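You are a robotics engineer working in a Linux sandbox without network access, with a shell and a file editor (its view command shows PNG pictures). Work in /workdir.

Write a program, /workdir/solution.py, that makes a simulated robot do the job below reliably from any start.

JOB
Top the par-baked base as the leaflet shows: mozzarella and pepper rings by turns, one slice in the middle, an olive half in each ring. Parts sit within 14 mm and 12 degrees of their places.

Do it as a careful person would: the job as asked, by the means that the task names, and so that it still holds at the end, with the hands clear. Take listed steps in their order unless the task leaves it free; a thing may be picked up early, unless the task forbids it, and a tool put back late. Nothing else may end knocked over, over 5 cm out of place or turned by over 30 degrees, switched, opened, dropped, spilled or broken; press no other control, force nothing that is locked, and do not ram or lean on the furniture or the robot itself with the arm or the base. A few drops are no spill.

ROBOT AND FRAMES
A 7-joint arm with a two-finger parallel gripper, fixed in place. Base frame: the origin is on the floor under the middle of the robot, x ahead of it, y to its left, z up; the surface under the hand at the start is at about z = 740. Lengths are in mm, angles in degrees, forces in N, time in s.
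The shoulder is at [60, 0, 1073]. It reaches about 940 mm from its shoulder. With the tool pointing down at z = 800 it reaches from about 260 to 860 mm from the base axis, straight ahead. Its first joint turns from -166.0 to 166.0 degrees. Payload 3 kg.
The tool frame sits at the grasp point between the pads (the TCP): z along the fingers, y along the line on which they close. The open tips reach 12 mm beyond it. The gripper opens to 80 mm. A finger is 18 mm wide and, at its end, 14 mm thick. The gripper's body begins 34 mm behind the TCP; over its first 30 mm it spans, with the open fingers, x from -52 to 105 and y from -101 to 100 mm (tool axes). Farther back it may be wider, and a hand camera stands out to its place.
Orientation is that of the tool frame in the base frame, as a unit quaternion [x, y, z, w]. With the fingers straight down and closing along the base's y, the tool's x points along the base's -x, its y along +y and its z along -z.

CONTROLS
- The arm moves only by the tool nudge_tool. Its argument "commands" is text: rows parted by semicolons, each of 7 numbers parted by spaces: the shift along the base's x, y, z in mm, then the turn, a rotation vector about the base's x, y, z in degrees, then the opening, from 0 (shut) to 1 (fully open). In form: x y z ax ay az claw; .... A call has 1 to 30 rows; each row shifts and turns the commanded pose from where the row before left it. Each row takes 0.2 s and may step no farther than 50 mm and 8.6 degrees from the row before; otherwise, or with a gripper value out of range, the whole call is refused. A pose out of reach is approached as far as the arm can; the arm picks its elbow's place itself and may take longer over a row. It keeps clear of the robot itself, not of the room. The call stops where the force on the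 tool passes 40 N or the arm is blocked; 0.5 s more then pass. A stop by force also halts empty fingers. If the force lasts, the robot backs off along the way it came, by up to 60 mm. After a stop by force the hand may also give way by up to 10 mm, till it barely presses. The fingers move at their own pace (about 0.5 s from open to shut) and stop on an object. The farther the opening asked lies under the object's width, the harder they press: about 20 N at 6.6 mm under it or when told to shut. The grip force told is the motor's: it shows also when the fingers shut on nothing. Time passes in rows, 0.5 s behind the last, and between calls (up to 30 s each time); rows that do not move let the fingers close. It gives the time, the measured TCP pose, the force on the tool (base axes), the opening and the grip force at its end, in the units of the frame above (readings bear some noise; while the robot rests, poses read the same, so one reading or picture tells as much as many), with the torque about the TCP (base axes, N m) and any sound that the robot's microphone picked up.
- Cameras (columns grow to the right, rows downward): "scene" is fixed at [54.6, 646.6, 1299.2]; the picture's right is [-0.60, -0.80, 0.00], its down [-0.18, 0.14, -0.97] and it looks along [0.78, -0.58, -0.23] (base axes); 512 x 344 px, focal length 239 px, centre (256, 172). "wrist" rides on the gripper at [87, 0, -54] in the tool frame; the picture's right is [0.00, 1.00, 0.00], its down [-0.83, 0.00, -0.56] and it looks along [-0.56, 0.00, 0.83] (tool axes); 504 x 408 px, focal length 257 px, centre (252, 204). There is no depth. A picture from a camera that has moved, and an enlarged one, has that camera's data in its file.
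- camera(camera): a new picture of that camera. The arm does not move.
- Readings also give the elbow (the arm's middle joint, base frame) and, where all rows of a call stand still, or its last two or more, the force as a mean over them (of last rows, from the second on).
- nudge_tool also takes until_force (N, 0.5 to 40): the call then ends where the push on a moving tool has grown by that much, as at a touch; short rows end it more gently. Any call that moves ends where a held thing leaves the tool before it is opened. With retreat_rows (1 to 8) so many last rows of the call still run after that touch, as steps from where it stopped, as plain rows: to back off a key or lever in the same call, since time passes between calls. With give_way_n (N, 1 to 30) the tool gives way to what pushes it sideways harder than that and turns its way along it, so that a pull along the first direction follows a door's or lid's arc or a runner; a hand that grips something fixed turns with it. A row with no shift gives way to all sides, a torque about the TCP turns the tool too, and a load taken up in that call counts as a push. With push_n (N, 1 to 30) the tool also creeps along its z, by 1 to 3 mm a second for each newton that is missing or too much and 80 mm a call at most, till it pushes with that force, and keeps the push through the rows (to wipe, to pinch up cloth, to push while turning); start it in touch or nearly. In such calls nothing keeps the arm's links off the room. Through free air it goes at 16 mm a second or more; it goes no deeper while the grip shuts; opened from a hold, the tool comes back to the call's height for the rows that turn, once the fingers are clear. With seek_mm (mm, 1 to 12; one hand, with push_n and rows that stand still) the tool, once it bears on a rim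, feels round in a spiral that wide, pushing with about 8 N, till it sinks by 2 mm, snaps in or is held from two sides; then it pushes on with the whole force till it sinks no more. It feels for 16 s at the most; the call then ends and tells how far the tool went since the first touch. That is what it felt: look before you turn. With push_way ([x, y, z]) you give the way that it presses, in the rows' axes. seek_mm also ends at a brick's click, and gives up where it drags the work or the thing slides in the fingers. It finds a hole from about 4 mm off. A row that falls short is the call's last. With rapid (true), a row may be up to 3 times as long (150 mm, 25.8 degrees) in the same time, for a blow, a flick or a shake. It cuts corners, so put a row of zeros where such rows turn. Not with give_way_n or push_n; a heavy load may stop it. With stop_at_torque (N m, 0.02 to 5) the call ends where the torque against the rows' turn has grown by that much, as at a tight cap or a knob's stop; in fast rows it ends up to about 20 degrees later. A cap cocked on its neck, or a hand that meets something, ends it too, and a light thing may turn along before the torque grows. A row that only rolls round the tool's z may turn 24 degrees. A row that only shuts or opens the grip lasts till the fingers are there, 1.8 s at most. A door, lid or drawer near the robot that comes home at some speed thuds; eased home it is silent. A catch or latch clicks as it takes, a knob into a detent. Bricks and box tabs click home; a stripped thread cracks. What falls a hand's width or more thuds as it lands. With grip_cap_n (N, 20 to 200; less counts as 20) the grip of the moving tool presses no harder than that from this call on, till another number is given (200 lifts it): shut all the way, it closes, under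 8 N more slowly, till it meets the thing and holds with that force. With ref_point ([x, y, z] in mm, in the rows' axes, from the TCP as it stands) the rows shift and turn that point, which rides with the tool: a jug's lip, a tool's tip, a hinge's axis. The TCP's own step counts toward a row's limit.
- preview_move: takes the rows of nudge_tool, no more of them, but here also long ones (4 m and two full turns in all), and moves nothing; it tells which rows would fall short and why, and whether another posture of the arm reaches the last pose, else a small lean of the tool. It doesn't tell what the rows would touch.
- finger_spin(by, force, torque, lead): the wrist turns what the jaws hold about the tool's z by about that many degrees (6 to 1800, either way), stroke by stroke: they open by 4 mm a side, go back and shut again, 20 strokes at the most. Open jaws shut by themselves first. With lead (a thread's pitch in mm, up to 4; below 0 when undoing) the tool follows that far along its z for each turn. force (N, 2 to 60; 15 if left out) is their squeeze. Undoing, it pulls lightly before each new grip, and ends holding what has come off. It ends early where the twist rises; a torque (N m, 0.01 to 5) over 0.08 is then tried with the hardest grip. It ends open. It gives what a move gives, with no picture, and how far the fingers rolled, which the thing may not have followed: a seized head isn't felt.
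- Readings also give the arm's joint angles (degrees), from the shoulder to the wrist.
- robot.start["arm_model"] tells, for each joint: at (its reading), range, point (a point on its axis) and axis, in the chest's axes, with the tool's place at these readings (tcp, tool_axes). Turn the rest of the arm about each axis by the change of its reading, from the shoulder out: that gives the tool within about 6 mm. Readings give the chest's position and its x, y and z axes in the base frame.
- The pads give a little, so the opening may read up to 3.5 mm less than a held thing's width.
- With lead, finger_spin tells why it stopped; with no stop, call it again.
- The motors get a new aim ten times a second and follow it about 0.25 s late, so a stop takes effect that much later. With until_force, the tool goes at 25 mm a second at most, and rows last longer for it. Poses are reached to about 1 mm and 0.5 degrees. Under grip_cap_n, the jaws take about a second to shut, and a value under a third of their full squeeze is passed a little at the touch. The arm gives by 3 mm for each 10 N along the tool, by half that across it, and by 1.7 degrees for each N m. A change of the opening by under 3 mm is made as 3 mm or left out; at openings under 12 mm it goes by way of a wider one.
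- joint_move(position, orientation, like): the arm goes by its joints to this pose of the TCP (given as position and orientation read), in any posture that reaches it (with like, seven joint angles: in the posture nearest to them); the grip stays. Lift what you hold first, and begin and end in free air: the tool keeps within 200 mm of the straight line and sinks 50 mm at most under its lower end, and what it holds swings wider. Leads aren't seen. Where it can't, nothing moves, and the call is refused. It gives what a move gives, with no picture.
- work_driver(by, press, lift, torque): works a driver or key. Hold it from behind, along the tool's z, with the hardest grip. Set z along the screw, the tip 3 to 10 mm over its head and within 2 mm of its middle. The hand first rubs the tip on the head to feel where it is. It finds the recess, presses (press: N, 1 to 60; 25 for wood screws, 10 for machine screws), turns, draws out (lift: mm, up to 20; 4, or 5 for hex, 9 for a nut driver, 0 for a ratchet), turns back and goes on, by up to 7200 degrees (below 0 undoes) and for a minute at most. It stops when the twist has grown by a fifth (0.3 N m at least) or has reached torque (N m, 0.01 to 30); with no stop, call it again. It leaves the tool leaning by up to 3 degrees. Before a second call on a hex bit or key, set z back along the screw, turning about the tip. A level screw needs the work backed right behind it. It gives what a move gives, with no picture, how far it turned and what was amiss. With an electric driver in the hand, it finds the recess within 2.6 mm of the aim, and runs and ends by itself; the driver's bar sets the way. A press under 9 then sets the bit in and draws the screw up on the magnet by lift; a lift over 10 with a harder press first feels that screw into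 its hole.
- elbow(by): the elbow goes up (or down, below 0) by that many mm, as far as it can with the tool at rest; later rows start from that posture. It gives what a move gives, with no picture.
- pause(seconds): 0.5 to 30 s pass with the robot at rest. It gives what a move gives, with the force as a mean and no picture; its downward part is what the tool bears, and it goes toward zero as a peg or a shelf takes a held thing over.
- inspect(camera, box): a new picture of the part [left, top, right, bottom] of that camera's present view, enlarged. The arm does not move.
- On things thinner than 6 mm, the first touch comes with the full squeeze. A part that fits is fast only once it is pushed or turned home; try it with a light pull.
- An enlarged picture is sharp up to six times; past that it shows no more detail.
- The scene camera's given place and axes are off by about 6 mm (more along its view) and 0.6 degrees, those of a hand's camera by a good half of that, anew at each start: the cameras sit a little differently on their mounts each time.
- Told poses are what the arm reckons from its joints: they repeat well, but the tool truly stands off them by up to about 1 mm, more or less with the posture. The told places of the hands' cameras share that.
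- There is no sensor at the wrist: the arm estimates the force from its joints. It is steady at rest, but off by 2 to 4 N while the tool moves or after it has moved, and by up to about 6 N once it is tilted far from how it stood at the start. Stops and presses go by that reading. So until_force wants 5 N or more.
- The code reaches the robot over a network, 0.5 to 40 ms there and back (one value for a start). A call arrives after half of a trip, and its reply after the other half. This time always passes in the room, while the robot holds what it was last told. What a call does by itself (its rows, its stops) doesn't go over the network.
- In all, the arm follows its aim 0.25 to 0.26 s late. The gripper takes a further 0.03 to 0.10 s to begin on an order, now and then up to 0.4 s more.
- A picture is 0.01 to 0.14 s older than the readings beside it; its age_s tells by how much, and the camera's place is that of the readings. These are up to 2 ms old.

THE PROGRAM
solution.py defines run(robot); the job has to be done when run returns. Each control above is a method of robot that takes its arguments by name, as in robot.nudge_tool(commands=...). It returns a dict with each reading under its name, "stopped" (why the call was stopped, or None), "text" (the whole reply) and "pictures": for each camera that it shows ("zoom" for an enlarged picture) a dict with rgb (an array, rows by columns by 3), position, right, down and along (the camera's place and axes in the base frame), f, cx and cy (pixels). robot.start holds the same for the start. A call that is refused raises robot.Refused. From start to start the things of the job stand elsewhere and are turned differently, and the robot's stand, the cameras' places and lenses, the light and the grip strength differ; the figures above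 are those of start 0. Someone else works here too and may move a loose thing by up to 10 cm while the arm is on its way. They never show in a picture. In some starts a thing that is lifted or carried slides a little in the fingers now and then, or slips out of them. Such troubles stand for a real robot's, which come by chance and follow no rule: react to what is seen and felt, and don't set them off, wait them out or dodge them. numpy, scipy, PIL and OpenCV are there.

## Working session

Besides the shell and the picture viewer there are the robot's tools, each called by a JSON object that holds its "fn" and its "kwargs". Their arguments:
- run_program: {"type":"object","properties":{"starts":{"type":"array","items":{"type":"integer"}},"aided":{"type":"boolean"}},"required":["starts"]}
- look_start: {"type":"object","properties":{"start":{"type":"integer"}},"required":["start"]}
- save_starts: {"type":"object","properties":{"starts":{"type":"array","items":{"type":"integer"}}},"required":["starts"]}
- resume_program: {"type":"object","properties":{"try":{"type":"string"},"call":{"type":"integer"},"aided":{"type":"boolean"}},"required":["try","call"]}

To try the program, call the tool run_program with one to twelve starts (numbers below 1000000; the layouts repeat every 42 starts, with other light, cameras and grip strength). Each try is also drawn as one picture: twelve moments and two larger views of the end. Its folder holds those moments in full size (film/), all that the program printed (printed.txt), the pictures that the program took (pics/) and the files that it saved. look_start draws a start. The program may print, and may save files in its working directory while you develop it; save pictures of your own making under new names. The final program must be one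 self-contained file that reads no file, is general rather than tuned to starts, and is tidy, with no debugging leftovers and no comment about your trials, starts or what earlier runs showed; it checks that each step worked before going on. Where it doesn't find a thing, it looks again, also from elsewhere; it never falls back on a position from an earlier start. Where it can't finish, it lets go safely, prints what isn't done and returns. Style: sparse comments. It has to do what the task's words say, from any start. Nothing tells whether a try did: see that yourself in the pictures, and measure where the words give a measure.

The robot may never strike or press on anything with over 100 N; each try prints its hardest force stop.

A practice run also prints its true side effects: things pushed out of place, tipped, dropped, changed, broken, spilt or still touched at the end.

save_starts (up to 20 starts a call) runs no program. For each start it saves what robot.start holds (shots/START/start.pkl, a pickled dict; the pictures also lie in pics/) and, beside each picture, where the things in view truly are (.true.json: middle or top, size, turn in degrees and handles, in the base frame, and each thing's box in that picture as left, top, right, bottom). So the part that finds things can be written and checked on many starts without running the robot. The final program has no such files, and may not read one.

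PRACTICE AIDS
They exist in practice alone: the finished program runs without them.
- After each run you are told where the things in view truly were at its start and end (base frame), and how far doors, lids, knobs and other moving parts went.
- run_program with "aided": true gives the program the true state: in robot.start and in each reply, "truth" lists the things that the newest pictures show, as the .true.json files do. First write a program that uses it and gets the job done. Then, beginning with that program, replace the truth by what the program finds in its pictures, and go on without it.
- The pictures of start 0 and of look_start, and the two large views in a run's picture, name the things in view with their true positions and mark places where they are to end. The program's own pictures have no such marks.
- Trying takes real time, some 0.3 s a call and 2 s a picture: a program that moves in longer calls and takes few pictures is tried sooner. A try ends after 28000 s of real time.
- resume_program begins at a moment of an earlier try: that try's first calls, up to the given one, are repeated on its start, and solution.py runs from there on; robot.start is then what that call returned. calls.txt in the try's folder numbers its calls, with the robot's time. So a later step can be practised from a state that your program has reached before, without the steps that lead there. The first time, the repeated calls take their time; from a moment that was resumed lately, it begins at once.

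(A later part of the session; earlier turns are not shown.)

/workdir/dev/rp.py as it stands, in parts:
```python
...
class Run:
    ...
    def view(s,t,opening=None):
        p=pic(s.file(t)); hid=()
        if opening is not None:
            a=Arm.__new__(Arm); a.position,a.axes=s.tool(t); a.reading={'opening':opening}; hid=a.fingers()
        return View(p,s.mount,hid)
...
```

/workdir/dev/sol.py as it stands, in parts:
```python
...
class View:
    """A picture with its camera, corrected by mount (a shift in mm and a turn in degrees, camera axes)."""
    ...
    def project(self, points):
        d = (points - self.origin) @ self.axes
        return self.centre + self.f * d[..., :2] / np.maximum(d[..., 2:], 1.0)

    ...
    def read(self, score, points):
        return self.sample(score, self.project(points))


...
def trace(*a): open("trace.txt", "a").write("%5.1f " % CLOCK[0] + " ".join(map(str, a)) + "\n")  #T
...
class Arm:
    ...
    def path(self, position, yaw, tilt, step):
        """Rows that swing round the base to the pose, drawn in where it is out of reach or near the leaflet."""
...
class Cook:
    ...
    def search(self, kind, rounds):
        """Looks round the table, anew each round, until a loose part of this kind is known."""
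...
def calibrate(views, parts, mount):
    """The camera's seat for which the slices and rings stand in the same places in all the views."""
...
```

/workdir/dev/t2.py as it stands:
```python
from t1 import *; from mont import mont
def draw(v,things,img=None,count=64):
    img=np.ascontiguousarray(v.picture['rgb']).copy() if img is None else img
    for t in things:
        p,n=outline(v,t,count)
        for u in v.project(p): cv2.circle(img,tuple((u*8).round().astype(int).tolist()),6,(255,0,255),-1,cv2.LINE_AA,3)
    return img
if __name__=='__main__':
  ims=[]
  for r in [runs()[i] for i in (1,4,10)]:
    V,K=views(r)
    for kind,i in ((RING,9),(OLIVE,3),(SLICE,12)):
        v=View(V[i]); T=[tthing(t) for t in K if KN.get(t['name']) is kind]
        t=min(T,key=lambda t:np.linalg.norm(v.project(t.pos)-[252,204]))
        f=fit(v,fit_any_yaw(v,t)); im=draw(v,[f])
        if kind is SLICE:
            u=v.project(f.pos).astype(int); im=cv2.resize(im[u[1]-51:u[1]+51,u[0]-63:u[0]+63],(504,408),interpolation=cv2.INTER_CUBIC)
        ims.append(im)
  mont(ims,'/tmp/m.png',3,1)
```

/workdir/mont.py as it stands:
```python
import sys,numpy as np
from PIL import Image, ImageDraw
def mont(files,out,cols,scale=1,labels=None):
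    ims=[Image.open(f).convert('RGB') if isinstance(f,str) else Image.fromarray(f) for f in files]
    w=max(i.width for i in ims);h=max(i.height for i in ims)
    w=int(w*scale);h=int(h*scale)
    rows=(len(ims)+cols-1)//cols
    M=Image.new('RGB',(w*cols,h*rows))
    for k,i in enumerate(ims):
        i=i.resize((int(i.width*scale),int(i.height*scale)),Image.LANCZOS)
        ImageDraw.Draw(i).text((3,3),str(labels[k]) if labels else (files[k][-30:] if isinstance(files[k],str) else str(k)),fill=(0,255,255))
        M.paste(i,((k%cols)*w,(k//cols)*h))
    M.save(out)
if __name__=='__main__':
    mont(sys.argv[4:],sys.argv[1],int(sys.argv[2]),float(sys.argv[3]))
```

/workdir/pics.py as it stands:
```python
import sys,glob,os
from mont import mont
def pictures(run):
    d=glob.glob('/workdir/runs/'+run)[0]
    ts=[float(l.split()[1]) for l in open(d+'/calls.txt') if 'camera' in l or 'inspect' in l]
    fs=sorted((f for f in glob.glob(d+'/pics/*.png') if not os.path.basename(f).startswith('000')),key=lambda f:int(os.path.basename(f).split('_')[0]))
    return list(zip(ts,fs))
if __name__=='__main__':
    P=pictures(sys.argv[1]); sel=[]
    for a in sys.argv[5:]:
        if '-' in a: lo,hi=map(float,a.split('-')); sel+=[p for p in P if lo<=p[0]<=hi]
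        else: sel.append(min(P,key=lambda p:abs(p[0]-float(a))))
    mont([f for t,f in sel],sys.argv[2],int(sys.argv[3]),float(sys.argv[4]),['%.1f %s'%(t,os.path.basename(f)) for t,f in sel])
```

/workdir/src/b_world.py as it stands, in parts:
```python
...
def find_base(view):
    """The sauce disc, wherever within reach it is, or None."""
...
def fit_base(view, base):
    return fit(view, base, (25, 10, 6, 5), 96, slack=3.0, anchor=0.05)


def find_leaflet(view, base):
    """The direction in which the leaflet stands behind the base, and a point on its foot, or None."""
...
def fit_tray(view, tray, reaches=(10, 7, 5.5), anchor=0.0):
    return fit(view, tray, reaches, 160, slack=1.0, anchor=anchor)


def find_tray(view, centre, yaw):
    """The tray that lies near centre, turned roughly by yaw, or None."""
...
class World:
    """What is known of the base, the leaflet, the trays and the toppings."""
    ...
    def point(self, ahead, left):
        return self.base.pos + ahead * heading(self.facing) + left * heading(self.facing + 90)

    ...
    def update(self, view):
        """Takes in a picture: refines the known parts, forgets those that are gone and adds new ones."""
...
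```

```bash
cd /workdir; awk '$1>225' runs/023_start50/trace.txt | cut -c1-170
```

```text
227.5 pick olive half [ 610.2 -394.5  744. ] yaw -17 m1.00  grip -17/0 w28/13.8 c0.0 now [-0.7  0.2] 1.00/1.00
231.1   shut w15.9 F10.4
232.6   hand [-2.4 -1.4 14.4] yaw 2.9 m0.48/0.50 sw0.5 True w15.9 F10.7
236.2   hand [-0.6 -0.3 14.4] yaw 2.7 m0.47/0.47 sw0.5 True w15.9 F11.1
238.3   put [663.4   4.7 759. ] drop 10.0 yaw 87 [-0.3  0.1 -0.5]
241.6   -> [-0.4 -1.5  0. ] yaw -1.0 m1.00
248.5 pick olive half [ 615.7 -325.1  744. ] yaw -7 m1.00  grip -7/0 w28/13.8 c0.0 now [-0.1  0.1] 1.00/1.00
252.1   shut w15.6 F13.2
253.6   hand [-3.7 -1.7 14.5] yaw 2.4 m0.55/0.55 sw0.7 True w15.6 F13.0
257.0   hand [-2.2 -0.5 14.5] yaw 1.3 m0.42/0.47 sw0.7 True w15.6 F13.7
259.2   put [738.2 -72.7 759. ] drop 10.0 yaw 89 [-0.2  0.2 -0.2]
262.6   -> [-0.3 -3.1  0. ] yaw -1.9 m0.89
269.7 pick olive half [ 556.4 -302.2  744. ] yaw -64 m1.00  grip -4/0 w32/17.7 c2.3 now [0.3 0.1] 0.89/1.00
272.8   shut w19.6 F13.6
274.3   hand [ 1.7 -1.4 14.6] yaw -57.9 m0.56/0.56 sw0.4 True w19.6 F14.0
275.4   hand [ 2.4 -1.  14.6] yaw -58.1 m0.55/0.55 sw0.4 True w19.6 F14.2
278.3   put [ 603.1 -329.4  744. ] drop 2.5 yaw -3 [ 0.5  0.  -0.8]
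281.7   -> [-0.4 -1.3  0. ] yaw -2.1 m1.00
286.5 pick olive half [ 602.8 -330.7  744. ] yaw -66 m1.00  grip -66/0 w28/13.8 c0.2 now [-0.   0.2] 1.00/1.00
290.0   shut w15.9 F13.3
291.6   hand [-0.3 -0.8 14.5] yaw 0.9 m0.48/0.48 sw0.4 True w15.9 F13.6
294.2   hand [-0.4 -0.8 14.5] yaw 12.4 m0.36/0.48 sw0.4 True w15.9 F14.0
296.7   put [585.9 -72.1 759. ] drop 10.0 yaw -102 [ 0.3  0.1 -0.1]
300.1   -> [0.6 1.4 0. ] yaw -13.0 m0.84
305.5 push olive half [586.3 -71.6 759. ] None
312.3 pick pepper ring [585.6 -72.6 759. ] yaw 90 m1.00  grip 45/0 w53/42.0 c2.8 now [-0.   0.4] 1.00/1.00
315.4   shut w43.7 F8.3
316.5   hand [ 6.7 -0.9 13.8] yaw 6.5 m0.48/0.64 sw1.1 True w43.5 F8.5
319.1   hand [ 7.5 -1.8 13.8] yaw 1.9 m0.55/0.64 sw0.7 True w43.5 F8.6
321.7   put [ 603.8 -329.2  744. ] drop 2.5 yaw 45 [0.2 0.8 0. ]
325.1   -> [ 0.1 -0.   0. ] yaw -0.7 m1.00
330.5 pick olive half [587.  -71.7 759. ] yaw 78 m1.00  grip 78/0 w28/13.8 c0.2 now [-0.2  0.3] 1.00/1.00
334.3   shut w15.6 F13.4
335.4   hand [-2.9  0.  14.4] yaw -5.9 m0.45/0.45 sw0.4 True w15.6 F13.9
338.7   hand [-2.4 -0.1 14.4] yaw -6.4 m0.45/0.47 sw0.3 True w15.6 F13.6
341.6   put [ 658.  -393.6  744. ] drop 2.5 yaw 85 [-0.3 -0.3 -0.2]
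345.0   -> [ 0.1 -2.3  0. ] yaw 6.2 m1.00
349.2 pick pepper ring [ 604.8 -329.2  744. ] yaw 89 m1.00  grip 44/0 w58/42.0 c0.2 now [-0.2 -0.1] 1.00/1.00
353.2   shut w43.2 F9.4
354.7   hand [ 0.2 -0.  14.7] yaw -4.0 m0.53/0.59 sw0.7 True w43.2 F9.7
357.3   hand [ 0.2 -1.3 14.7] yaw -1.0 m0.55/0.58 sw0.9 True w43.2 F9.9
359.4   put [586.4 -71.2 759. ] drop 10.0 yaw 45 [-0.2  0.5 -0.1]
362.7   -> [ 0.7 -0.5  0. ] yaw -0.3 m1.00
368.6 pick olive half [ 657.8 -395.9  744. ] yaw 84 m1.00  grip 84/0 w28/13.8 c0.3 now [ 0.  -0.2] 1.00/1.00
371.9   shut w15.9 F14.6
373.4   hand [-1.  -0.3 14.2] yaw 0.8 m0.47/0.47 sw0.2 True w15.9 F14.6
376.6   hand [-0.8 -0.2 14.2] yaw 2.1 m0.45/0.47 sw0.3 True w15.9 F14.4
378.7   put [586.9 -71.6 759. ] drop 10.0 yaw 88 [ 0.  -0.1 -0.1]
382.0   -> [ 0.1 -0.3  0. ] yaw -2.0 m1.00
388.7 pick olive half [ 520.9 -380.9  740. ] yaw -51 m0.98  grip -6/0 w31/16.5 c1.9 now [-0.4  0.2] 1.00/1.00
392.5   shut w17.9 F7.9
394.0   hand [ 0.7 -1.4 14.5] yaw -29.2 m0.59/0.59 sw0.3 True w17.9 F6.9
395.6   hand [ 0.7 -1.4 14.5] yaw -28.8 m0.59/0.59 sw0.3 True w17.9 F6.8
398.2   put [ 603.7 -329.6  744. ] drop 2.5 yaw -7 [ 0.2  0.2 -0.4]
401.6   -> [-1. -1.  0.] yaw -5.5 m1.00
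406.1 pick olive half [ 602.8 -330.9  744. ] yaw -43 m1.00  grip -43/0 w28/13.8 c0.1 now [-0.2  0.3] 1.00/1.00
409.3   shut w15.6 F14.9
410.8   hand [-1.4 -1.  14.6] yaw 0.2 m0.47/0.47 sw0.4 True w15.6 F14.3
413.1   hand [-2.1 -0.5 14.6] yaw 4.4 m0.42/0.47 sw0.5 True w15.6 F14.3
416.5   put [ 662.8 -149.1  759. ] drop 10.0 yaw -94 [-0.5 -0.2  0.1]
419.9   -> [-0.7  1.3  0. ] yaw -5.3 m0.84
424.1 overview [662.  -71.1 759. ] m1.00 
```

```bash
cd /workdir; cat > dev/ol.py <<'E'
import glob,re,sys,numpy as np
rows=[]
for f in sorted(sum((glob.glob('/workdir/runs/%s*/trace.txt'%p) for p in sys.argv[1:]),[])):
    cur=None
    for l in open(f):
        if ' pick ' in l:
            cur=None
            if 'olive' in l:
                m=re.search(r'yaw (-?\d+) m.*grip (-?\d+)/(-?\d+)',l); cur=dict(f=f[-18:-10],t=l.split()[0],skew=(int(m[1])-int(m[2])+90)%180-90,tilt=int(m[3]),h=[])
        elif cur and ' hand ' in l:
            m=re.search(r'yaw (-?[\d.]+) m([\d.]+)/([\d.]+)',l); cur['h'].append((float(m[1]),round(float(m[2])/max(float(m[3]),.01),2)))
        elif cur and '->' in l:
            m=re.search(r'yaw (-?[\d.]+)',l); cur['e']=float(m[1]); rows.append(cur); cur=None
R=[r for r in rows if abs(r['skew'])<20]
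for r in R:
    r['true']=r['h'][-1][0]+r['e']
    if abs(r['e'])>4 or abs(r['true'])>4 or r['skew']: print(r)
t=np.array([r['true'] for r in R]); sk=np.array([r['skew'] for r in R]); a=np.array([r['h'][0][0] for r in R]); b=np.array([r['h'][-1][0] for r in R])
print(len(R),'rms last %.1f first %.1f mean %.1f skew %.1f'%tuple(np.sqrt(np.mean((t-x)**2)) for x in(b,a,(a+b)/2,sk)), 'max',[abs(t-x).max().round(1) for x in(b,a,(a+b)/2,sk)])
A=np.c_[sk,a,b,np.ones(len(a))]; k=np.linalg.lstsq(A,t,rcond=None)[0]; print(k.round(2),np.std(t-A@k),abs(t-A@k).max())
E
python3 dev/ol.py 021 022 023
```

```text
{'f': '_start14', 't': '245.7', 'skew': 15, 'tilt': 0, 'h': [(-0.1, 1.0), (-0.0, 0.92)], 'e': 0.6, 'true': 0.6}
{'f': '_start14', 't': '265.1', 'skew': 15, 'tilt': 0, 'h': [(-6.0, 1.0), (-2.3, 0.9)], 'e': 4.9, 'true': 2.6000000000000005}
{'f': '_start16', 't': '252.7', 'skew': 0, 'tilt': 0, 'h': [(0.1, 0.98), (-1.9, 0.85)], 'e': 5.7, 'true': 3.8000000000000003}
{'f': '_start16', 't': '273.9', 'skew': 0, 'tilt': 0, 'h': [(0.6, 1.0), (12.1, 0.85)], 'e': -1.5, 'true': 10.6}
{'f': '_start16', 't': '306.5', 'skew': 0, 'tilt': 0, 'h': [(-13.6, 1.0), (2.8, 0.85)], 'e': 2.7, 'true': 5.5}
{'f': '_start18', 't': '218.9', 'skew': 0, 'tilt': 0, 'h': [(0.0, 1.0), (-0.9, 1.0)], 'e': 4.1, 'true': 3.1999999999999997}
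{'f': '_start18', 't': '339.2', 'skew': 0, 'tilt': 0, 'h': [(-18.2, 0.56), (-0.2, 0.54)], 'e': 13.1, 'true': 12.9}
{'f': '_start18', 't': '401.4', 'skew': 0, 'tilt': 0, 'h': [(-0.2, 1.0), (0.3, 1.0)], 'e': 4.0, 'true': 4.3}
{'f': '_start18', 't': '341.0', 'skew': -8, 'tilt': 0, 'h': [(-6.5, 1.0), (-6.2, 1.0)], 'e': -1.5, 'true': -7.7}
{'f': '2_start5', 't': '310.7', 'skew': 0, 'tilt': 0, 'h': [(0.1, 1.0), (1.0, 1.0)], 'e': 3.6, 'true': 4.6}
{'f': '_start44', 't': '295.1', 'skew': 0, 'tilt': 0, 'h': [(0.5, 1.0), (2.7, 0.84)], 'e': -4.6, 'true': -1.8999999999999995}
{'f': '_start45', 't': '298.9', 'skew': 8, 'tilt': 0, 'h': [(8.9, 1.0), (7.3, 1.0)], 'e': 1.4, 'true': 8.7}
{'f': '_start48', 't': '333.7', 'skew': 0, 'tilt': 0, 'h': [(0.7, 1.0), (-1.8, 0.96)], 'e': -24.0, 'true': -25.8}
{'f': '_start48', 't': '499.8', 'skew': 0, 'tilt': 0, 'h': [(0.1, 1.0), (-1.0, 1.0)], 'e': -37.4, 'true': -38.4}
{'f': '_start48', 't': '532.2', 'skew': 0, 'tilt': 0, 'h': [(2.8, 1.0), (-3.9, 0.78)], 'e': -23.2, 'true': -27.099999999999998}
{'f': '_start48', 't': '555.8', 'skew': 0, 'tilt': 0, 'h': [(-1.1, 1.0), (-13.5, 0.96)], 'e': 0.3, 'true': -13.2}
{'f': '_start48', 't': '661.5', 'skew': 0, 'tilt': 0, 'h': [(-0.4, 1.0), (0.8, 0.79)], 'e': 14.2, 'true': 15.0}
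{'f': '_start48', 't': '703.9', 'skew': 0, 'tilt': 0, 'h': [(3.2, 1.0), (4.5, 1.0)], 'e': -4.5, 'true': 0.0}
{'f': '_start48', 't': '752.8', 'skew': 0, 'tilt': 0, 'h': [(1.7, 1.0), (-15.1, 0.85)], 'e': 12.9, 'true': -2.1999999999999993}
{'f': '_start48', 't': '797.0', 'skew': 15, 'tilt': 0, 'h': [(6.5, 0.81), (4.2, 0.88)], 'e': 12.2, 'true': 16.4}
{'f': '_start48', 't': '858.0', 'skew': 0, 'tilt': 0, 'h': [(2.6, 1.0), (7.6, 0.84)], 'e': 1.2, 'true': 8.799999999999999}
{'f': '_start50', 't': '286.5', 'skew': 0, 'tilt': 0, 'h': [(0.9, 1.0), (12.4, 0.75)], 'e': -13.0, 'true': -0.5999999999999996}
{'f': '_start50', 't': '330.5', 'skew': 0, 'tilt': 0, 'h': [(-5.9, 1.0), (-6.4, 0.96)], 'e': 6.2, 'true': -0.20000000000000018}
{'f': '_start50', 't': '406.1', 'skew': 0, 'tilt': 0, 'h': [(0.2, 1.0), (4.4, 0.89)], 'e': -5.3, 'true': -0.8999999999999995}
{'f': '_start52', 't': '354.7', 'skew': 15, 'tilt': 0, 'h': [(0.6, 1.0), (0.2, 0.98)], 'e': -0.6, 'true': -0.39999999999999997}
{'f': '_start54', 't': '269.1', 'skew': 15, 'tilt': 0, 'h': [(13.2, 1.0), (13.3, 0.98)], 'e': 0.9, 'true': 14.200000000000001}
81 rms last 6.8 first 8.1 mean 7.2 skew 7.4 max [np.float64(37.4), np.float64(38.5), np.float64(37.9), np.float64(38.4)]
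[ 0.42 -0.37  0.78 -0.41] 6.504774829906754 37.1767271710146
```

```bash
cd /workdir; awk '$1>200 && $1<580' runs/023_start48/trace.txt | cut -c1-150; python3 pics.py 023_start48 /tmp/m.png 4 0.75 333-350
```

```text
202.8 pick pepper ring [729.7 308.1 744. ] yaw -17 m1.00  grip 28/0 w58/42.0 c0.2 now [-4.6  0.3] 0.88/1.00
207.1   shut w43.8 F7.1
208.6   hand [ 5.2  3.1 14.3] yaw 0.0 m0.52/0.64 sw-0.8 True w43.9 F6.8
211.6   hand [ 4.   2.6 14.3] yaw -1.5 m0.52/0.64 sw-0.5 True w43.9 F7.0
213.6   put [497.  507.5 759. ] drop 8.5 yaw 90 [0.1 0.7 0.4]
216.9   -> [-1.1  3.9  0. ] yaw -0.1 m1.00
223.3 pick pepper ring [785.  255.4 744. ] yaw -26 m1.00  grip 19/0 w58/42.0 c0.1 now [-2.8 -0.6] 0.80/1.00
226.7   shut w43.5 F8.2
228.2   hand [ 2.9  3.3 14.5] yaw 0.3 m0.47/0.64 sw-0.5 True w43.5 F8.2
231.0    STOP stopped in row 12: the held thing left the tool; the commanded pose is now the measured one [500.6 399.  795.3] [500.  400.1 794.5] [0.0
231.0   hand [-7.6 -4.3 14.6] yaw 13.5 m0.22/0.64 sw0.4 False w41.2 F0.1
234.3   LOST
243.4 pick pepper ring [558.2 383.5 759. ] yaw -42 m1.00  grip 93/0 w58/42.0 c0.1 now [-0.5 -2.3] 1.00/1.00
246.6   shut w43.8 F6.6
247.7   hand [ 3.2  3.5 14. ] yaw 0.6 m0.52/0.66 sw-0.1 True w43.8 F6.5
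248.9   hand [ 3.1  2.6 14. ] yaw -0.8 m0.48/0.61 sw-0.2 True w43.8 F6.9
251.2   put [604.5 400.1 759. ] drop 8.5 yaw 90 [-0.6  0.3 -0.3]
254.5   -> [-1.8  3.8  0. ] yaw -0.4 m1.00
261.2 pick pepper ring [844.7 314.1 744. ] yaw -41 m1.00  grip 184/-30 w58/42.0 c1.5 now [ 1.9 -0.1] 1.00/1.00
264.4   shut w43.6 F7.3
265.9   hand [-6.7  0.3 16.4] yaw 1.1 m0.62/0.66 sw-1.0 True w43.6 F7.4
269.2   hand [-4.4  2.6 17.8] yaw 0.6 m0.59/0.72 sw-1.0 True w43.8 F7.1
271.7   put [497.1 400.1 759. ] drop 5.5 yaw 90 [ 0.4 -0.1  0.1]
275.0   -> [-0.8  3.2  0. ] yaw 0.1 m1.00
281.6 pick pepper ring [787.3 387.8 744. ] yaw -29 m1.00  grip 196/-20 w53/42.0 c2.4 now [1.4 0.3] 1.00/1.00
284.7   shut w43.8 F7.2
286.2   hand [-4.2 -0.1 16. ] yaw 0.7 m0.61/0.66 sw-1.0 True w43.8 F6.9
288.5   hand [-3.5 -1.  16.3] yaw -0.4 m0.56/0.66 sw-0.3 True w43.8 F7.1
290.8   put [604.5 507.6 759. ] drop 5.5 yaw 180 [-0.2  0.2  0.5]
294.1   -> [-3.4  0.8  0. ] yaw -0.2 m1.00
300.1 tray seems moved white tray 0.7375 0.11875
313.3 pick olive half [738.3 211.9 744. ] yaw 35 m1.00  grip 35/0 w28/13.8 c0.0 now [-1.9 -1. ] 1.00/1.00
316.8   shut w16.1 F10.5
318.3   hand [ 3.2  2.1 14. ] yaw 0.3 m0.61/0.61 sw-0.5 True w16.1 F9.8
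321.8   hand [ 1.9  0.9 14. ] yaw -1.6 m0.50/0.50 sw-0.5 True w16.1 F10.3
323.9   put [499.4 512.4 759. ] drop 10.0 yaw 137 [-0.1  0.1 -0.1]
327.2   -> [-3.3  2.3  0. ] yaw 2.5 m1.00
333.7 pick olive half [687.5 259.1 744. ] yaw 45 m1.00  grip 45/0 w28/13.8 c0.0 now [-1.6 -0.9] 1.00/1.00
336.9   shut w16.1 F9.5
338.4   hand [ 2.9  2.  14.7] yaw 0.7 m0.62/0.62 sw-0.4 True w16.1 F9.3
341.8   hand [ 2.   0.6 14.7] yaw -1.8 m0.48/0.50 sw-0.4 True w16.1 F9.9
343.9   put [598.7 506.9 759. ] drop 10.0 yaw 137 [-0.1 -0.2  0. ]
347.0 tray seems moved black tray 0.525 0.1
354.6   -> [-6.3  1.8  0. ] yaw -24.0 m1.00
360.2 push olive half [592.  508.8 759. ] None
366.1 pick pepper ring [598.3 505.8 759. ] yaw 135 m1.00  grip 90/0 w58/42.0 c0.6 now [-0.1 -2. ] 0.88/1.00
370.5   shut w43.9 F6.8
371.6   hand [-0.3  3.1 13.8] yaw 2.0 m0.50/0.62 sw-0.4 True w43.9 F6.7
374.1   hand [-0.8  3.6 13.8] yaw 1.5 m0.53/0.66 sw-0.4 True w43.9 F7.0
376.8   put [705.1 269.5 744. ] drop 2.5 yaw 90 [ 0.1 -0.5  0.4]
379.9   -> [-1.2  3.   0. ] yaw 0.6 m1.00
383.0 tray seems moved black tray 0.48125 0.04375
397.9 tray seems moved black tray 0.65 0.10625
411.3 tray seems moved black tray 0.63125 0.11875
418.6 hover failed olive half [591.6 509.5 759. ] 1.0
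427.4 tray seems moved white tray 0.5375 0.15
444.0 pick olive half [593.1 512.2 759. ] yaw -47 m1.00  grip -47/0 w28/13.8 c0.3 now [-1.5  2. ] 1.00/1.00
447.2   shut w15.8 F9.9
448.3   hand [ 2.   0.8 14.8] yaw 1.7 m0.50/0.50 sw-0.3 True w15.9 F10.4
451.4   hand [ 1.8  0.5 14.8] yaw 2.6 m0.47/0.47 sw-0.3 True w15.9 F9.7
454.3   put [789.7 275.2 744. ] drop 2.5 yaw -50 [ 0.6 -0.5  0.3]
457.6   -> [ 1.9 -1.7  0. ] yaw -2.9 m1.00
466.6 pick pepper ring [701.9 275.7 744. ] yaw 136 m1.00  grip 1/0 w58/42.0 c0.1 now [-1.9  0.3] 1.00/1.00
469.9   shut w43.8 F6.4
471.4   hand [ 3.1  2.7 14.8] yaw 1.5 m0.47/0.64 sw-0.6 True w43.8 F7.0
474.1   hand [ 3.   2.7 14.8] yaw 1.7 m0.52/0.64 sw-0.6 True w43.8 F6.4
476.1   put [604.5 507.6 759. ] drop 8.5 yaw 0 [-0.2  0.5  0.2]
479.4   -> [3.3 1.5 0. ] yaw -0.0 m1.00
485.2 tray seems moved white tray 0.6875 0.2375
499.8 pick olive half [661.1 209.8 744. ] yaw 49 m1.00  grip 49/0 w28/13.8 c0.0 now [-1.9 -0.5] 1.00/1.00
503.0   shut w15.9 F12.4
504.5   hand [ 1.5  2.1 14.5] yaw 0.1 m0.59/0.59 sw-0.3 True w15.9 F12.4
507.7   hand [ 0.6  1.1 14.5] yaw -1.0 m0.50/0.50 sw-0.3 True w15.9 F12.2
509.8   put [607.  508.8 759. ] drop 10.0 yaw 136 [ 0.7 -0.3  0.6]
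513.1 tray seems moved black tray 0.575 0.14375
520.5   -> [-4.1  1.2  0. ] yaw -37.4 m1.00
532.2 pick olive half [791.3 273.4 744. ] yaw -50 m1.00  grip -50/0 w28/13.8 c0.5 now [-0.9  1.9] 1.00/1.00
535.5   shut w16.1 F8.9
537.0   hand [ 3.7  0.5 14. ] yaw 2.8 m0.48/0.48 sw-0.5 True w16.1 F9.1
539.9   hand [ 3.4  0.9 14. ] yaw -3.9 m0.39/0.50 sw-0.3 True w16.1 F8.9
542.2   put [495.  404.5 759. ] drop 10.0 yaw -41 [ 0.5  0.2 -0.3]
545.5   -> [ 3.2 -4.6  0. ] yaw -23.2 m0.59
555.8 pick olive half [733.1 161.5 744. ] yaw -77 m1.00  grip 103/0 w28/13.8 c0.5 now [ 0.  -3.2] 1.00/1.00
559.3   shut w16.1 F10.8
560.8   hand [ 4.   1.6 14.4] yaw -1.1 m0.56/0.56 sw-0.5 True w16.1 F11.1
563.5   hand [ 2.6  1.  14.4] yaw -13.5 m0.50/0.52 sw-0.3 True w16.1 F11.1
565.8   put [601.5 406.  759. ] drop 10.0 yaw 149 [ 0.   0.2 -0.1]
569.1 tray seems moved black tray 0.39375 0.11875
577.1   -> [-3.  -1.2  0. ] yaw 0.3 m0.81
```

View /tmp/m.png

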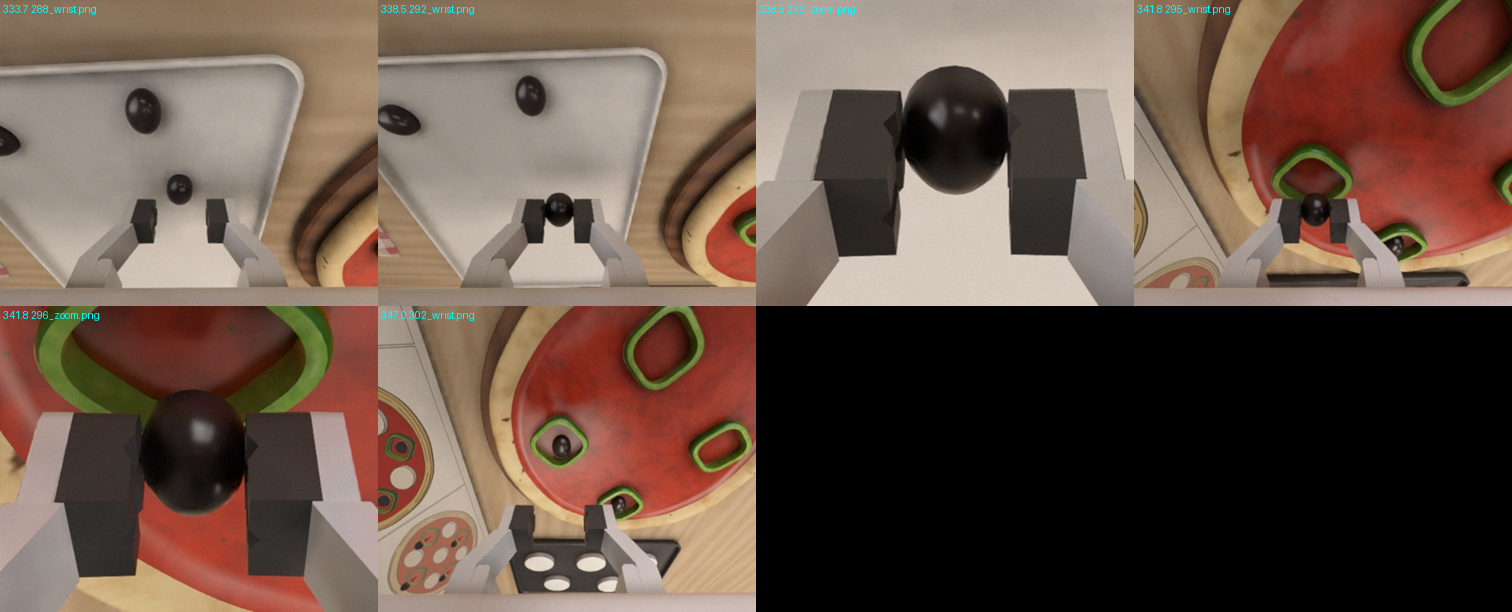

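```bash
cd /workdir/dev; cat > sv.py <<'E'
from rp import *
import glob,os,pickle
def survey(n,verbose=False):
    R=Run(n); tm=float([l for l in R.T if 'mount' in l][0].split()[0])
    ts=[p[0] for p in R.P if 'wrist' in p[1] and p[0]<=tm+.05]
    V=[R.view(t,80) for t in ts]; V=[View(v.picture,np.zeros(6),v.hidden_by) for v in V]
    while True:
        B=find_base(V[0])
        if B and B.match>.75 and np.linalg.norm(V[0].project(B.pos)-V[0].centre)<60: break
        V.pop(0)
    W=World(B,*find_leaflet(V[0],B))
    for side in(-1,1):
        c=W.point(0,side*275); v=min(V[1:-3],key=lambda v:np.linalg.norm(v.project(c)-v.centre)); W.trays.append(find_tray(v,c,W.facing))
    for v in V[:-3]: W.update(v)
    m=np.zeros(6)
    for _ in range(2):
        m=calibrate(V,W.parts,m); V=[View(v.picture,m,v.hidden_by) for v in V]
        W.base=fit_base(V[0],W.base); W.trays=[max((fit_tray(v,t) for v in V),key=lambda t:t.match) for t in W.trays]; W.parts=[]
        for v in V: W.update(v)
        if verbose: print(m.round(1),len(W.parts))
    W.facing,W.leaflet=find_leaflet(V[0],W.base); W.pattern_yaw=W.facing
    return R,W,m,V
if __name__=='__main__':
    for d in sorted(sum((glob.glob('/workdir/runs/'+p) for p in sys.argv[1:]),[])):
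        R,W,m,V=survey(os.path.basename(d))
        ys=[float(re.search(r'\[\s*(\S+)\s+(\S+)',l)[2]) for l in R.T if ' hand ' in l and 'True' in l]
        print(d[-11:],R.mount,m.round(1),len(W.parts),'hand y %.1f'%np.median(ys),'-> %.1f'%(np.median(ys)+m[0]-R.mount[0]+np.radians(m[4]-R.mount[4])*110))
E
python3 sv.py '02[23]*'
```

```text
/022_start1 [ 0.3  4.6  6.2 -0.1  0.2 -0.1] [ 0.3  4.6  6.2 -0.1  0.2 -0.1] 13 hand y -1.0 -> -0.9
022_start18 [ 3.  -2.4  4.3 -0.2  0.3  0.3] [ 3.  -2.4  4.3 -0.2  0.3  0.3] 14 hand y -1.4 -> -1.5
022_start27 [ 0.9 -1.5 -5.8  0.1 -0.2  0.5] [ 0.9 -1.5 -5.7  0.1 -0.2  0.4] 13 hand y 0.5 -> 0.5Traceback (most recent call last):
  File "/workdir/dev/sv.py", line 25, in <module>
    R,W,m,V=survey(os.path.basename(d))
            ~~~~~~^^^^^^^^^^^^^^^^^^^^^
  File "/workdir/dev/sv.py", line 14, in survey
    for v in V[:-3]: W.update(v)
                     ~~~~~~~~^^^
  File "/workdir/dev/sol.py", line 485, in update
    part = self.locate(view, fit(view, guess, (8, 4)))
  File "/workdir/dev/sol.py", line 457, in locate
    resting = self.settle(view, found, without)
  File "/workdir/dev/sol.py", line 439, in settle
    pos, level = under(z)
                 ~~~~~^^^
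  File "/workdir/dev/sol.py", line 436, in under
    return pos + UP * z, self.heights(pos + foot, without)
                         ~~~~~~~~~~~~^^^^^^^^^^^^^^^^^^^^^
  File "/workdir/dev/sol.py", line 408, in heights
    for top, middle, radius, distance in self.solids(without):
                                         ~~~~~~~~~~~^^^^^^^^^
  File "/workdir/dev/sol.py", line 398, in solids
    yield TRAY_FLOOR, tray.pos, 166, lambda p, t=tray: box_distance(p, t, 0)
                      ^^^^^^^^
AttributeError: 'NoneType' object has no attribute 'pos'
```

```bash
cd /workdir/dev; python3 - <<'E'
s=open('sv.py').read()
s=s.replace("c=W.point(0,side*275); v=min(V[1:-3],key=lambda v:np.linalg.norm(v.project(c)-v.centre)); W.trays.append(find_tray(v,c,W.facing))",
"c=W.point(0,side*275); W.trays.append(next(t for t in (find_tray(v,c,W.facing) for v in sorted(V[1:-3],key=lambda v:abs(v.project(c)-v.centre)[0])) if t and t.match>.7))")
open('sv.py','w').write(s)
E
python3 sv.py '022*41' '022*5' '023*'
```

```text
Traceback (most recent call last):
  File "/workdir/dev/sv.py", line 25, in <module>
    R,W,m,V=survey(os.path.basename(d))
            ~~~~~~^^^^^^^^^^^^^^^^^^^^^
  File "/workdir/dev/sv.py", line 13, in survey
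    c=W.point(0,side*275); W.trays.append(next(t for t in (find_tray(v,c,W.facing) for v in sorted(V[1:-3],key=lambda v:abs(v.project(c)-v.centre)[0])) if t and t.match>.7))
                                          ~~~~^^^^^^^^^^^^^^^^^^^^^^^^^^^^^^^^^^^^^^^^^^^^^^^^^^^^^^^^^^^^^^^^^^^^^^^^^^^^^^^^^^^^^^^^^^^^^^^^^^^^^^^^^^^^^^^^^^^^^^^^^^^^^^
StopIteration
```

```bash
cd /workdir; head -14 runs/022_start41/calls.txt | cut -c1-100; head -1 runs/022_start41/trace.txt; python3 pics.py 022_start41 /tmp/m.png 4 0.7 0-30
```

```text
1 0.0 s camera
2 2.6 s nudge_tool
3 2.7 s camera
4 5.0 s nudge_tool
5 5.0 s camera
6 9.1 s nudge_tool
7 9.2 s camera
8 15.7 s nudge_tool
9 15.7 s camera
10 19.2 s nudge_tool
11 19.3 s camera
12 22.8 s nudge_tool
13 22.9 s camera
14 39.3 s nudge_tool
 22.8 mount [-0.2 -1.9  0.3  0.1 -0.2  0. ] base [411.2 596.4 759. ] facing 43.4 [5, 4, 4] 2
```

View /tmp/m.png

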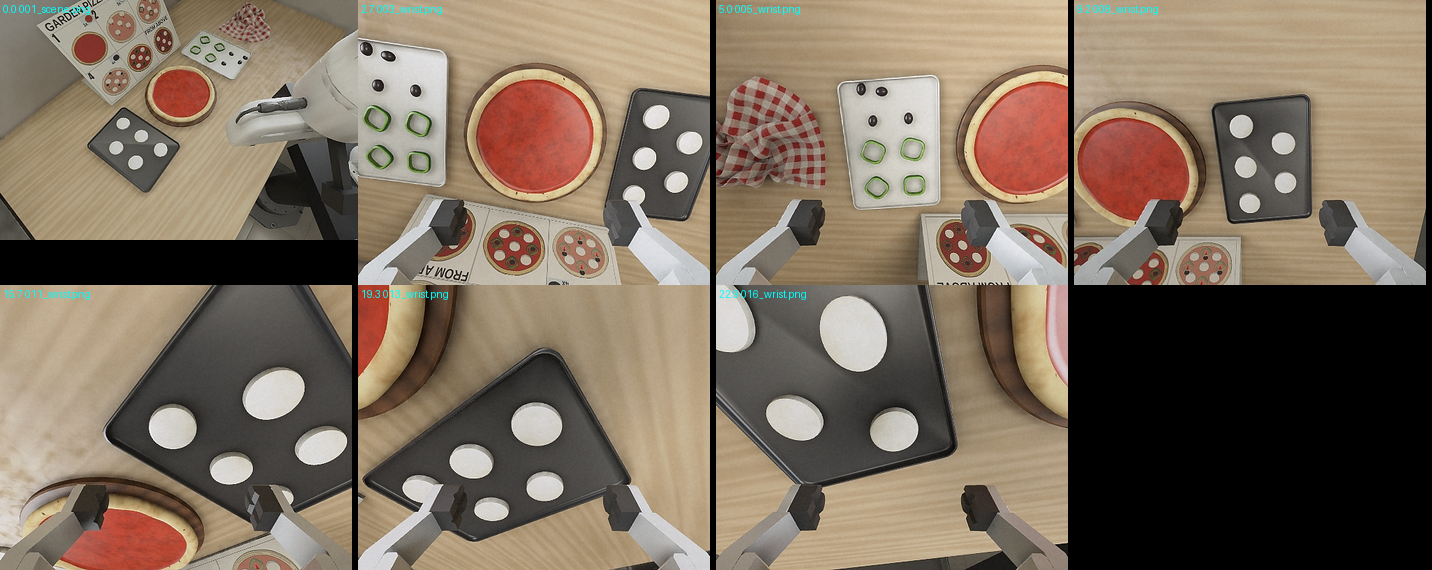

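```bash
cd /workdir/dev; sed -i 's/tm+.05/tm+.3/' sv.py; python3 sv.py '022*41' '022*5' '023*'
```

```text
022_start41 [-0.2 -1.9  0.3  0.1 -0.2  0. ] [-0.2 -2.   0.2  0.1 -0.3  0. ] 13 hand y 0.4 -> 0.3
/022_start5 [ 0.9 -0.9  2.1  0.1  0.3 -0.1] [ 0.9 -1.   2.1  0.1  0.3 -0.1] 13 hand y 0.6 -> 0.5
023_start44 [ 1.5  1.   3.7  0.2 -0.   0.1] [ 1.6  0.9  3.7  0.2 -0.1  0.1] 13 hand y -1.6 -> -1.6
023_start45 [-0.5  1.6 -4.9 -0.1  0.1  0.1] [-0.5  1.6 -4.9 -0.1  0.1  0.1] 14 hand y 0.5 -> 0.4
023_start46 [ 3.1  0.5  2.3  0.  -0.2  0.2] [ 3.1  0.5  2.3  0.  -0.2  0.2] 14 hand y 0.3 -> 0.2
023_start48 [ 5.   0.3 -2.9 -0.5 -0.1  0.3] [ 4.7  3.4 -6.2 -0.2  0.   0.2] 13 hand y 1.2 -> 1.1
023_start49 [-1.7  0.4  4.9 -0.1 -0.1  0. ] [-1.8  0.4  4.9 -0.1 -0.1  0. ] 13 hand y -0.8 -> -0.9
023_start50 [-2.9 -3.8  6.4  0.1  0.  -0.3] [-2.9 -3.9  6.4  0.1  0.  -0.3] 13 hand y -1.1 -> -1.1
023_start51 [ 2.  -0.4  0.9 -0.  -0.2  0.3] [ 2.  -0.5  1.  -0.  -0.2  0.3] 13 hand y 0.9 -> 0.9
023_start52 [-2.6 -1.5  6.5 -0.  -0.2  0.3] [-2.6 -1.5  6.5 -0.  -0.2  0.3] 13 hand y -0.6 -> -0.7
023_start53 [ 2.7 -1.3  1.9 -0.3  0.1  0. ] [ 2.6 -1.3  1.9 -0.3  0.1  0. ] 13 hand y -1.1 -> -1.1
023_start54 [ 1.   0.2 -1.6 -0.2 -0.2  0.1] [ 1.   0.2 -1.6 -0.2 -0.2  0.1] 13 hand y 0.6 -> 0.7
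```

```bash
cd /workdir/dev; cat > t17.py <<'E'
from sv import *
from t2 import draw; from mont import mont
ims=[]
for n in('022_start18','023_start45','023_start46'):
    R,W,m,V=survey(n); print(n,R.T[0][-16:])
    for p in W.parts:
        if p.pos[2]!=744 or p.match<.8:
            print('  ',p.kind.name,p.pos.round(1),p.match,p.seen,p.swell,p.doubt)
            v=min(V,key=lambda v:np.linalg.norm(v.project(p.pos)-v.centre)); ims.append(draw(v,[p]))
mont(ims,'/tmp/m.png',3,1,list('abcdefgh'))
E
python3 t17.py
```

```text
022_start18 -0.1 [5, 4, 5] 2
   olive half [ 798.3 -365.9  750.9] 0.640625 1.0 -1.1303365329456758 75.3348234956446
023_start45 -0.0 [5, 4, 4] 2
   olive half [737.1  95.6 752.2] 0.625 1.0 -1.2188207706240992 79.79309564694884
023_start46  1.0 [5, 4, 5] 2
   mozzarella slice [702.5 315.1 744. ] 0.734375 0.765625 -0.5615116917302452 16.918182462127678
   olive half [ 567.2 -205.9  740. ] 1.0 1.0 0.003951886300124052 23.01600488618734
   olive half [ 652.  -336.8  740. ] 0.65625 1.0 -1.381854115013319 59.86750950855651
```

View /tmp/m.png

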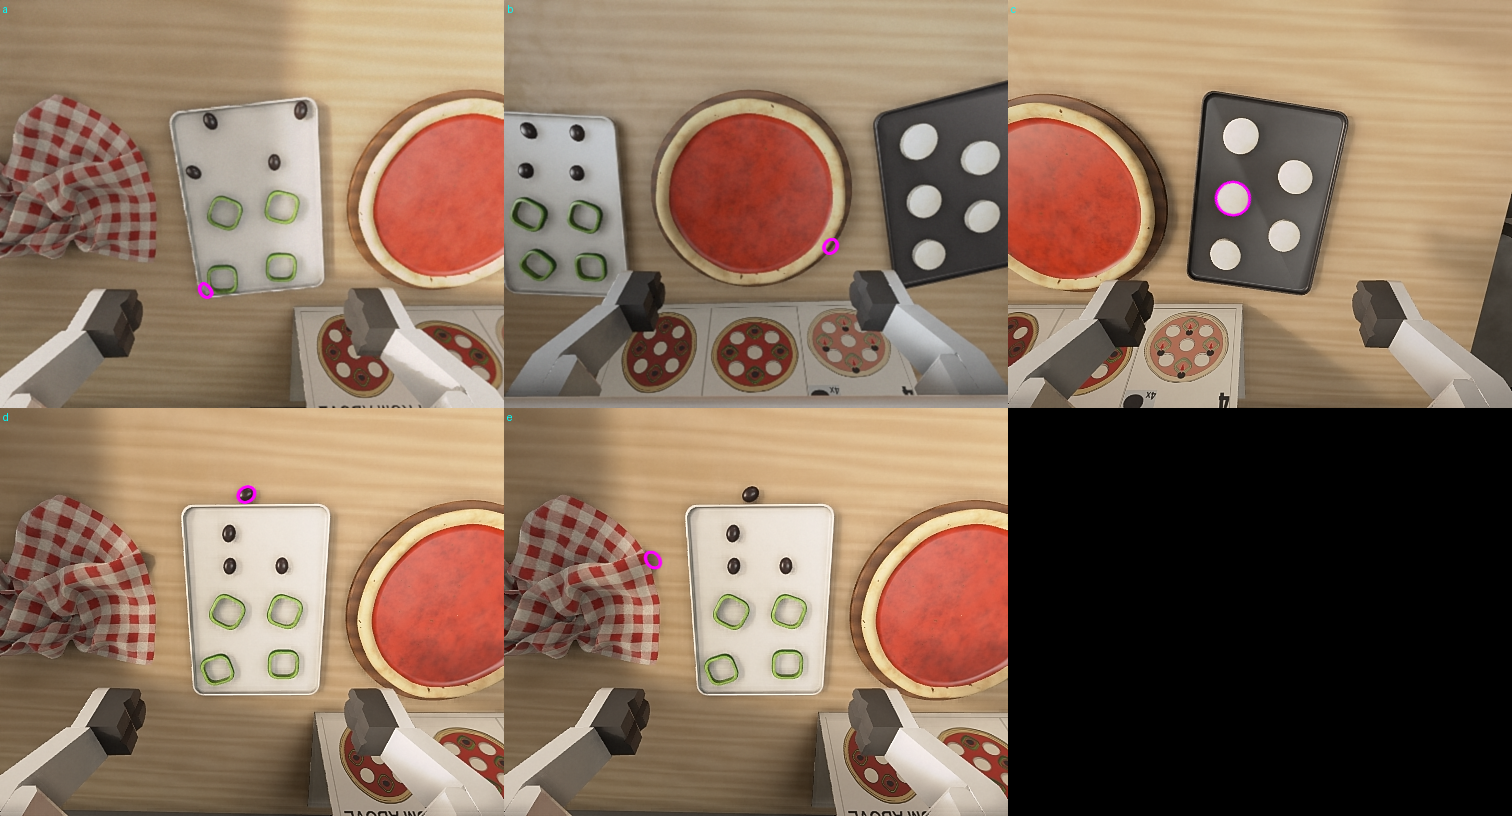

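```bash
cd /workdir; cat > dev/sl.py <<'E'
import glob,re,sys,numpy as np
for f in sorted(sum((glob.glob('/workdir/runs/%s*/trace.txt'%p) for p in sys.argv[1:]),[])):
    cur=None; out=[]
    for l in open(f):
        if ' pick ' in l:
            cur=None
            if 'slice' in l:
                m=re.search(r'grip (-?\d+)/(-?\d+)',l); cur=['t%s'%m[2] if m[2]!='0' else '']; out.append(cur)
        elif cur is not None:
            if ' shut ' in l: cur.append(re.search(r'w(\S+) F(\S+)',l).expand(r'\1/\2'))
            elif ' hand ' in l: cur.append(('H' if 'True' in l else 'x')+re.search(r'F(\S+)',l)[1])
            elif 'LOST' in l: cur.append('LOST')
            elif 'STOP' in l and 'left' in l: cur.append('left')
    print(f[14:-10],' | '.join(' '.join(c).strip() for c in out if len(c)>1))
E
python3 dev/sl.py 021 022 023
```

```text
021_start14 H0.4 H0.6 | xalse | H1.2 H1.1 | H0.6 H1.0 | H1.3 H1.1 | H1.0 H0.4
021_start16 H0.1 xalse LOST | H2.0 H0.7 | H1.4 H0.9 | t-20 H1.0 H0.9 | t-25 H1.2 H1.1
021_start18 H0.7 H1.5 | H1.1 H2.1 | H1.3 H1.0 | H1.2 H1.6 | H0.7 H0.0
021_start20 H1.0 H1.2 | H1.0 xalse LOST | H0.8 H1.5 | xalse | xalse | xalse | xalse | xalse | H0.8 H1.3 | H0.4 H0.4
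022_start1 43.6/1.5 H1.0 H0.5 | 42.5/1.6 H1.4 H1.4 | 42.6/1.1 H1.1 H1.2 | 43.2/1.5 left H1.4 H1.0 | 43.6/1.5 H1.0 H0.9
022_start18 41.8/1.4 H1.0 H1.2 | 42.8/0.8 H0.1 H1.0 | 42.8/0.1 42.8/0.9 H0.4 H0.6 | 41.8/1.5 H1.5 H1.4 | 42.8/0.5 42.8/0.5 42.8/1.1 H0.9 H0.4
022_start27 43.5/1.1 H1.0 H0.7 | 43.3/1.6 H1.3 H1.0 | 42.2/2.0 H1.0 H1.0 | 43.4/1.2 H0.9 H0.8 | 43.3/0.0 43.2/0.8 H1.5 H1.0
022_start41 42.6/1.3 H1.8 H1.1 | 42.9/1.2 H1.0 H1.2 | 43.2/0.8 H0.8 H0.9 | t-35 42.3/1.5 H1.5 H1.5 | t-30 42.3/1.3 H1.5 H1.3
022_start5 43.3/0.8 H1.0 H1.0 | t5 41.9/1.5 H1.3 H0.9 | t5 43.0/1.1 H0.6 H1.3 | t-40 43.3/1.0 H1.0 H0.9 | t-35 42.0/1.3 H1.7 H1.9
023_start44 43.5/0.9 H1.2 H1.0 | 42.7/0.1 43.2/1.7 H1.1 H1.1 | 43.2/0.0 43.2/0.2 43.2/0.5 H0.2 H0.5 | 43.2/0.0 43.2/0.0 43.5/0.4 H0.3 H0.8 | 42.4/0.1 42.9/0.4 42.9/1.1 H0.9 H1.1
023_start45 43.0/0.7 H0.6 H0.9 | 40.2/3.0 xalse | 43.0/0.7 H0.7 H1.0 | 41.6/2.0 H1.4 H1.9 | 42.7/0.6 H0.5 H0.7 | 43.0/1.6 H1.2 H1.0
023_start46 43.4/1.1 H0.2 H1.3 | 40.6/3.3 xalse | 42.8/0.6 H0.3 H0.6 | 43.1/0.8 H0.7 H0.6 | t5 36.9/9.6 H1.7 H0.8 | t5 43.4/0.9 H1.3 H0.7
023_start48 
023_start49 43.3/1.0 H0.7 H0.8 | 42.6/1.1 H1.3 H0.8 | 42.9/1.7 H1.1 H1.3 | 43.3/0.8 H0.8 H0.4 | 42.6/1.0 H1.5 H0.7
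023_start50 41.9/1.4 H1.5 H1.0 | 43.2/0.1 43.0/0.5 43.2/0.5 H0.9 H0.5 | 42.6/0.1 42.8/0.9 H0.9 H1.4 | 41.6/1.4 H1.6 H0.9 | 43.0/1.2 H1.3 H0.9
023_start51 41.6/1.6 H1.7 H1.5 | 43.0/0.8 H1.7 H0.9 | 43.0/1.0 left H1.2 H0.9 | 42.0/1.0 H1.3 H0.9 | 43.0/0.9 left H1.5 H0.2
023_start52 41.7/1.6 H1.3 H0.8 | t5 42.0/1.2 H1.2 H1.3 | 42.3/1.4 H1.4 H1.4 | t-30 41.4/1.7 H2.0 H2.0
023_start53 42.4/1.3 H1.0 H0.7 | 42.4/0.7 H1.2 H0.9 | 37.4/9.4 H0.6 H1.0 | 42.6/0.9 H1.0 H1.8 | t10 43.3/1.5 left H0.8 H1.0
023_start54 43.6/0.9 H0.3 H0.7 | 37.3/8.9 xalse | 43.4/0.8 H0.4 H0.9 | 43.0/1.8 left H1.6 H1.3 | 43.4/1.5 H0.8 H1.0 | 42.1/0.7 H1.1 H1.4
```

```bash
cd /workdir; for r in 023_start45 023_start46 023_start53 023_start54; do echo $r; grep -B1 -A2 "shut w\(3[0-9]\|40\)\.[0-9] F[3-9]" runs/$r/trace.txt | grep -v olive | cut -c1-150 | head -12; done; cat runs/023_start54/printed.txt; grep -n "" runs/023_start54/calls.txt | sed -n 28,42p; ls /workdir /workdir/runs | head -120 | tr '\n' ' '
```

```text
023_start45
 71.8 pick mozzarella slice [673.4 226.9 744. ] yaw -0 m0.89  grip 38/0 w57/43.0 c0.0 now [-0.1  0.2] 0.94/1.00
 74.7   shut w40.2 F3.0
 76.8   hand [-9.8 -5.3 14.1] yaw 0.4 m0.03/0.73 sw0.0 False w43.0 F0.0
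 83.0 pick mozzarella slice [613.4 295.4 744. ] yaw 0 m0.92  grip 45/0 w57/43.0 c0.0 now [0.2 0. ] 0.92/1.00
023_start46
 61.8 pick mozzarella slice [618.7 326.5 744. ] yaw -0 m1.00  grip 45/0 w57/43.0 c0.0 now [0.  0.5] 0.95/1.00
 64.9   shut w40.6 F3.3
 66.4   hand [-3.6 -2.4 14.4] yaw -0.0 m0.03/0.64 sw0.0 False w43.4 F0.0
 73.0 pick mozzarella slice [617.3 326.2 744. ] yaw -0 m0.95  grip 22/0 w57/43.0 c0.1 now [0.1 0.3] 0.94/1.00
--
110.5 pick mozzarella slice [757. 388. 744.] yaw 0 m0.98  grip 38/5 w57/43.0 c0.7 now [-0.8  0. ] 1.00/1.00
113.9   shut w36.9 F9.6
115.4   hand [ 6.4  1.6 14.4] yaw 0.2 m0.42/0.64 sw-1.0 True w42.8 F1.7
118.1   hand [ 7.   1.1 14.3] yaw 0.2 m0.38/0.64 sw-1.0 True w42.8 F0.8
023_start53
 82.0 pick mozzarella slice [357.6 723.5 744. ] yaw 0 m1.00  grip 82/0 w57/43.0 c0.3 now [-0.4  0.3] 1.00/1.00
 85.0   shut w37.4 F9.4
 86.5   hand [-0.2 -1.1 14.6] yaw -0.0 m0.50/0.62 sw-0.2 True w43.5 F0.6
 89.7   hand [-0.7 -1.6 14.6] yaw -0.0 m0.52/0.62 sw-0.1 True w43.5 F1.0
023_start54
 59.6 pick mozzarella slice [659.9 309.5 744. ] yaw 0 m0.97  grip 45/0 w57/43.0 c0.0 now [ 0.1 -0.3] 0.84/1.00
 62.6   shut w37.3 F8.9
 64.1   hand [ 7.5 -6.2 14.9] yaw 0.2 m0.06/0.73 sw0.4 False w43.0 F0.1
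 70.8 pick mozzarella slice [620.8 228.2 744. ] yaw 0 m0.98  grip 45/0 w57/43.0 c0.0 now [8.3 5.6] 0.03/1.00
28:28 53.5 s nudge_tool
29:29 53.5 s camera
30:30 57.5 s nudge_tool
31:31 57.5 s camera
32:32 59.6 s nudge_tool
33:33 59.6 s camera
34:34 61.6 s nudge_tool
35:35 62.6 s nudge_tool
36:36 64.1 s nudge_tool
37:37 64.1 s camera
38:38 65.2 s nudge_tool
39:39 66.3 s nudge_tool
40:40 66.3 s camera
41:41 68.5 s nudge_tool
42:42 68.5 s camera
/workdir: dev lib0.py meas.py mont.py odd.sh pics pics.py runs shots solution.py src start0 truth.py vis0.py  /workdir/runs: 004_start5 005_start5 006_start0 007_start3 008_start3 009_start3 009_start8 009_start9 010_start3 010_start8 010_start9 011_start14 011_start8 011_start9 012_start14 012_start8 013_start9 014_start9 015_start9 016_start21 016_start4 016_start6 017_start21 017_start4 017_start6 018_start1 018_start12 018_start13 018_start14 018_start15 018_start18 018_start20 018_start24 018_start33 018_start37 018_start41 018_start9 019_start18 020_start0 021_start14 021_start16 021_start18 021_start20 022_start1 022_start18 022_start27 022_start41 022_start5 023_start44 023_start45 023_start46 023_start48 023_start49 023_start50 023_start51 023_start52 023_start53 023_start54 
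```

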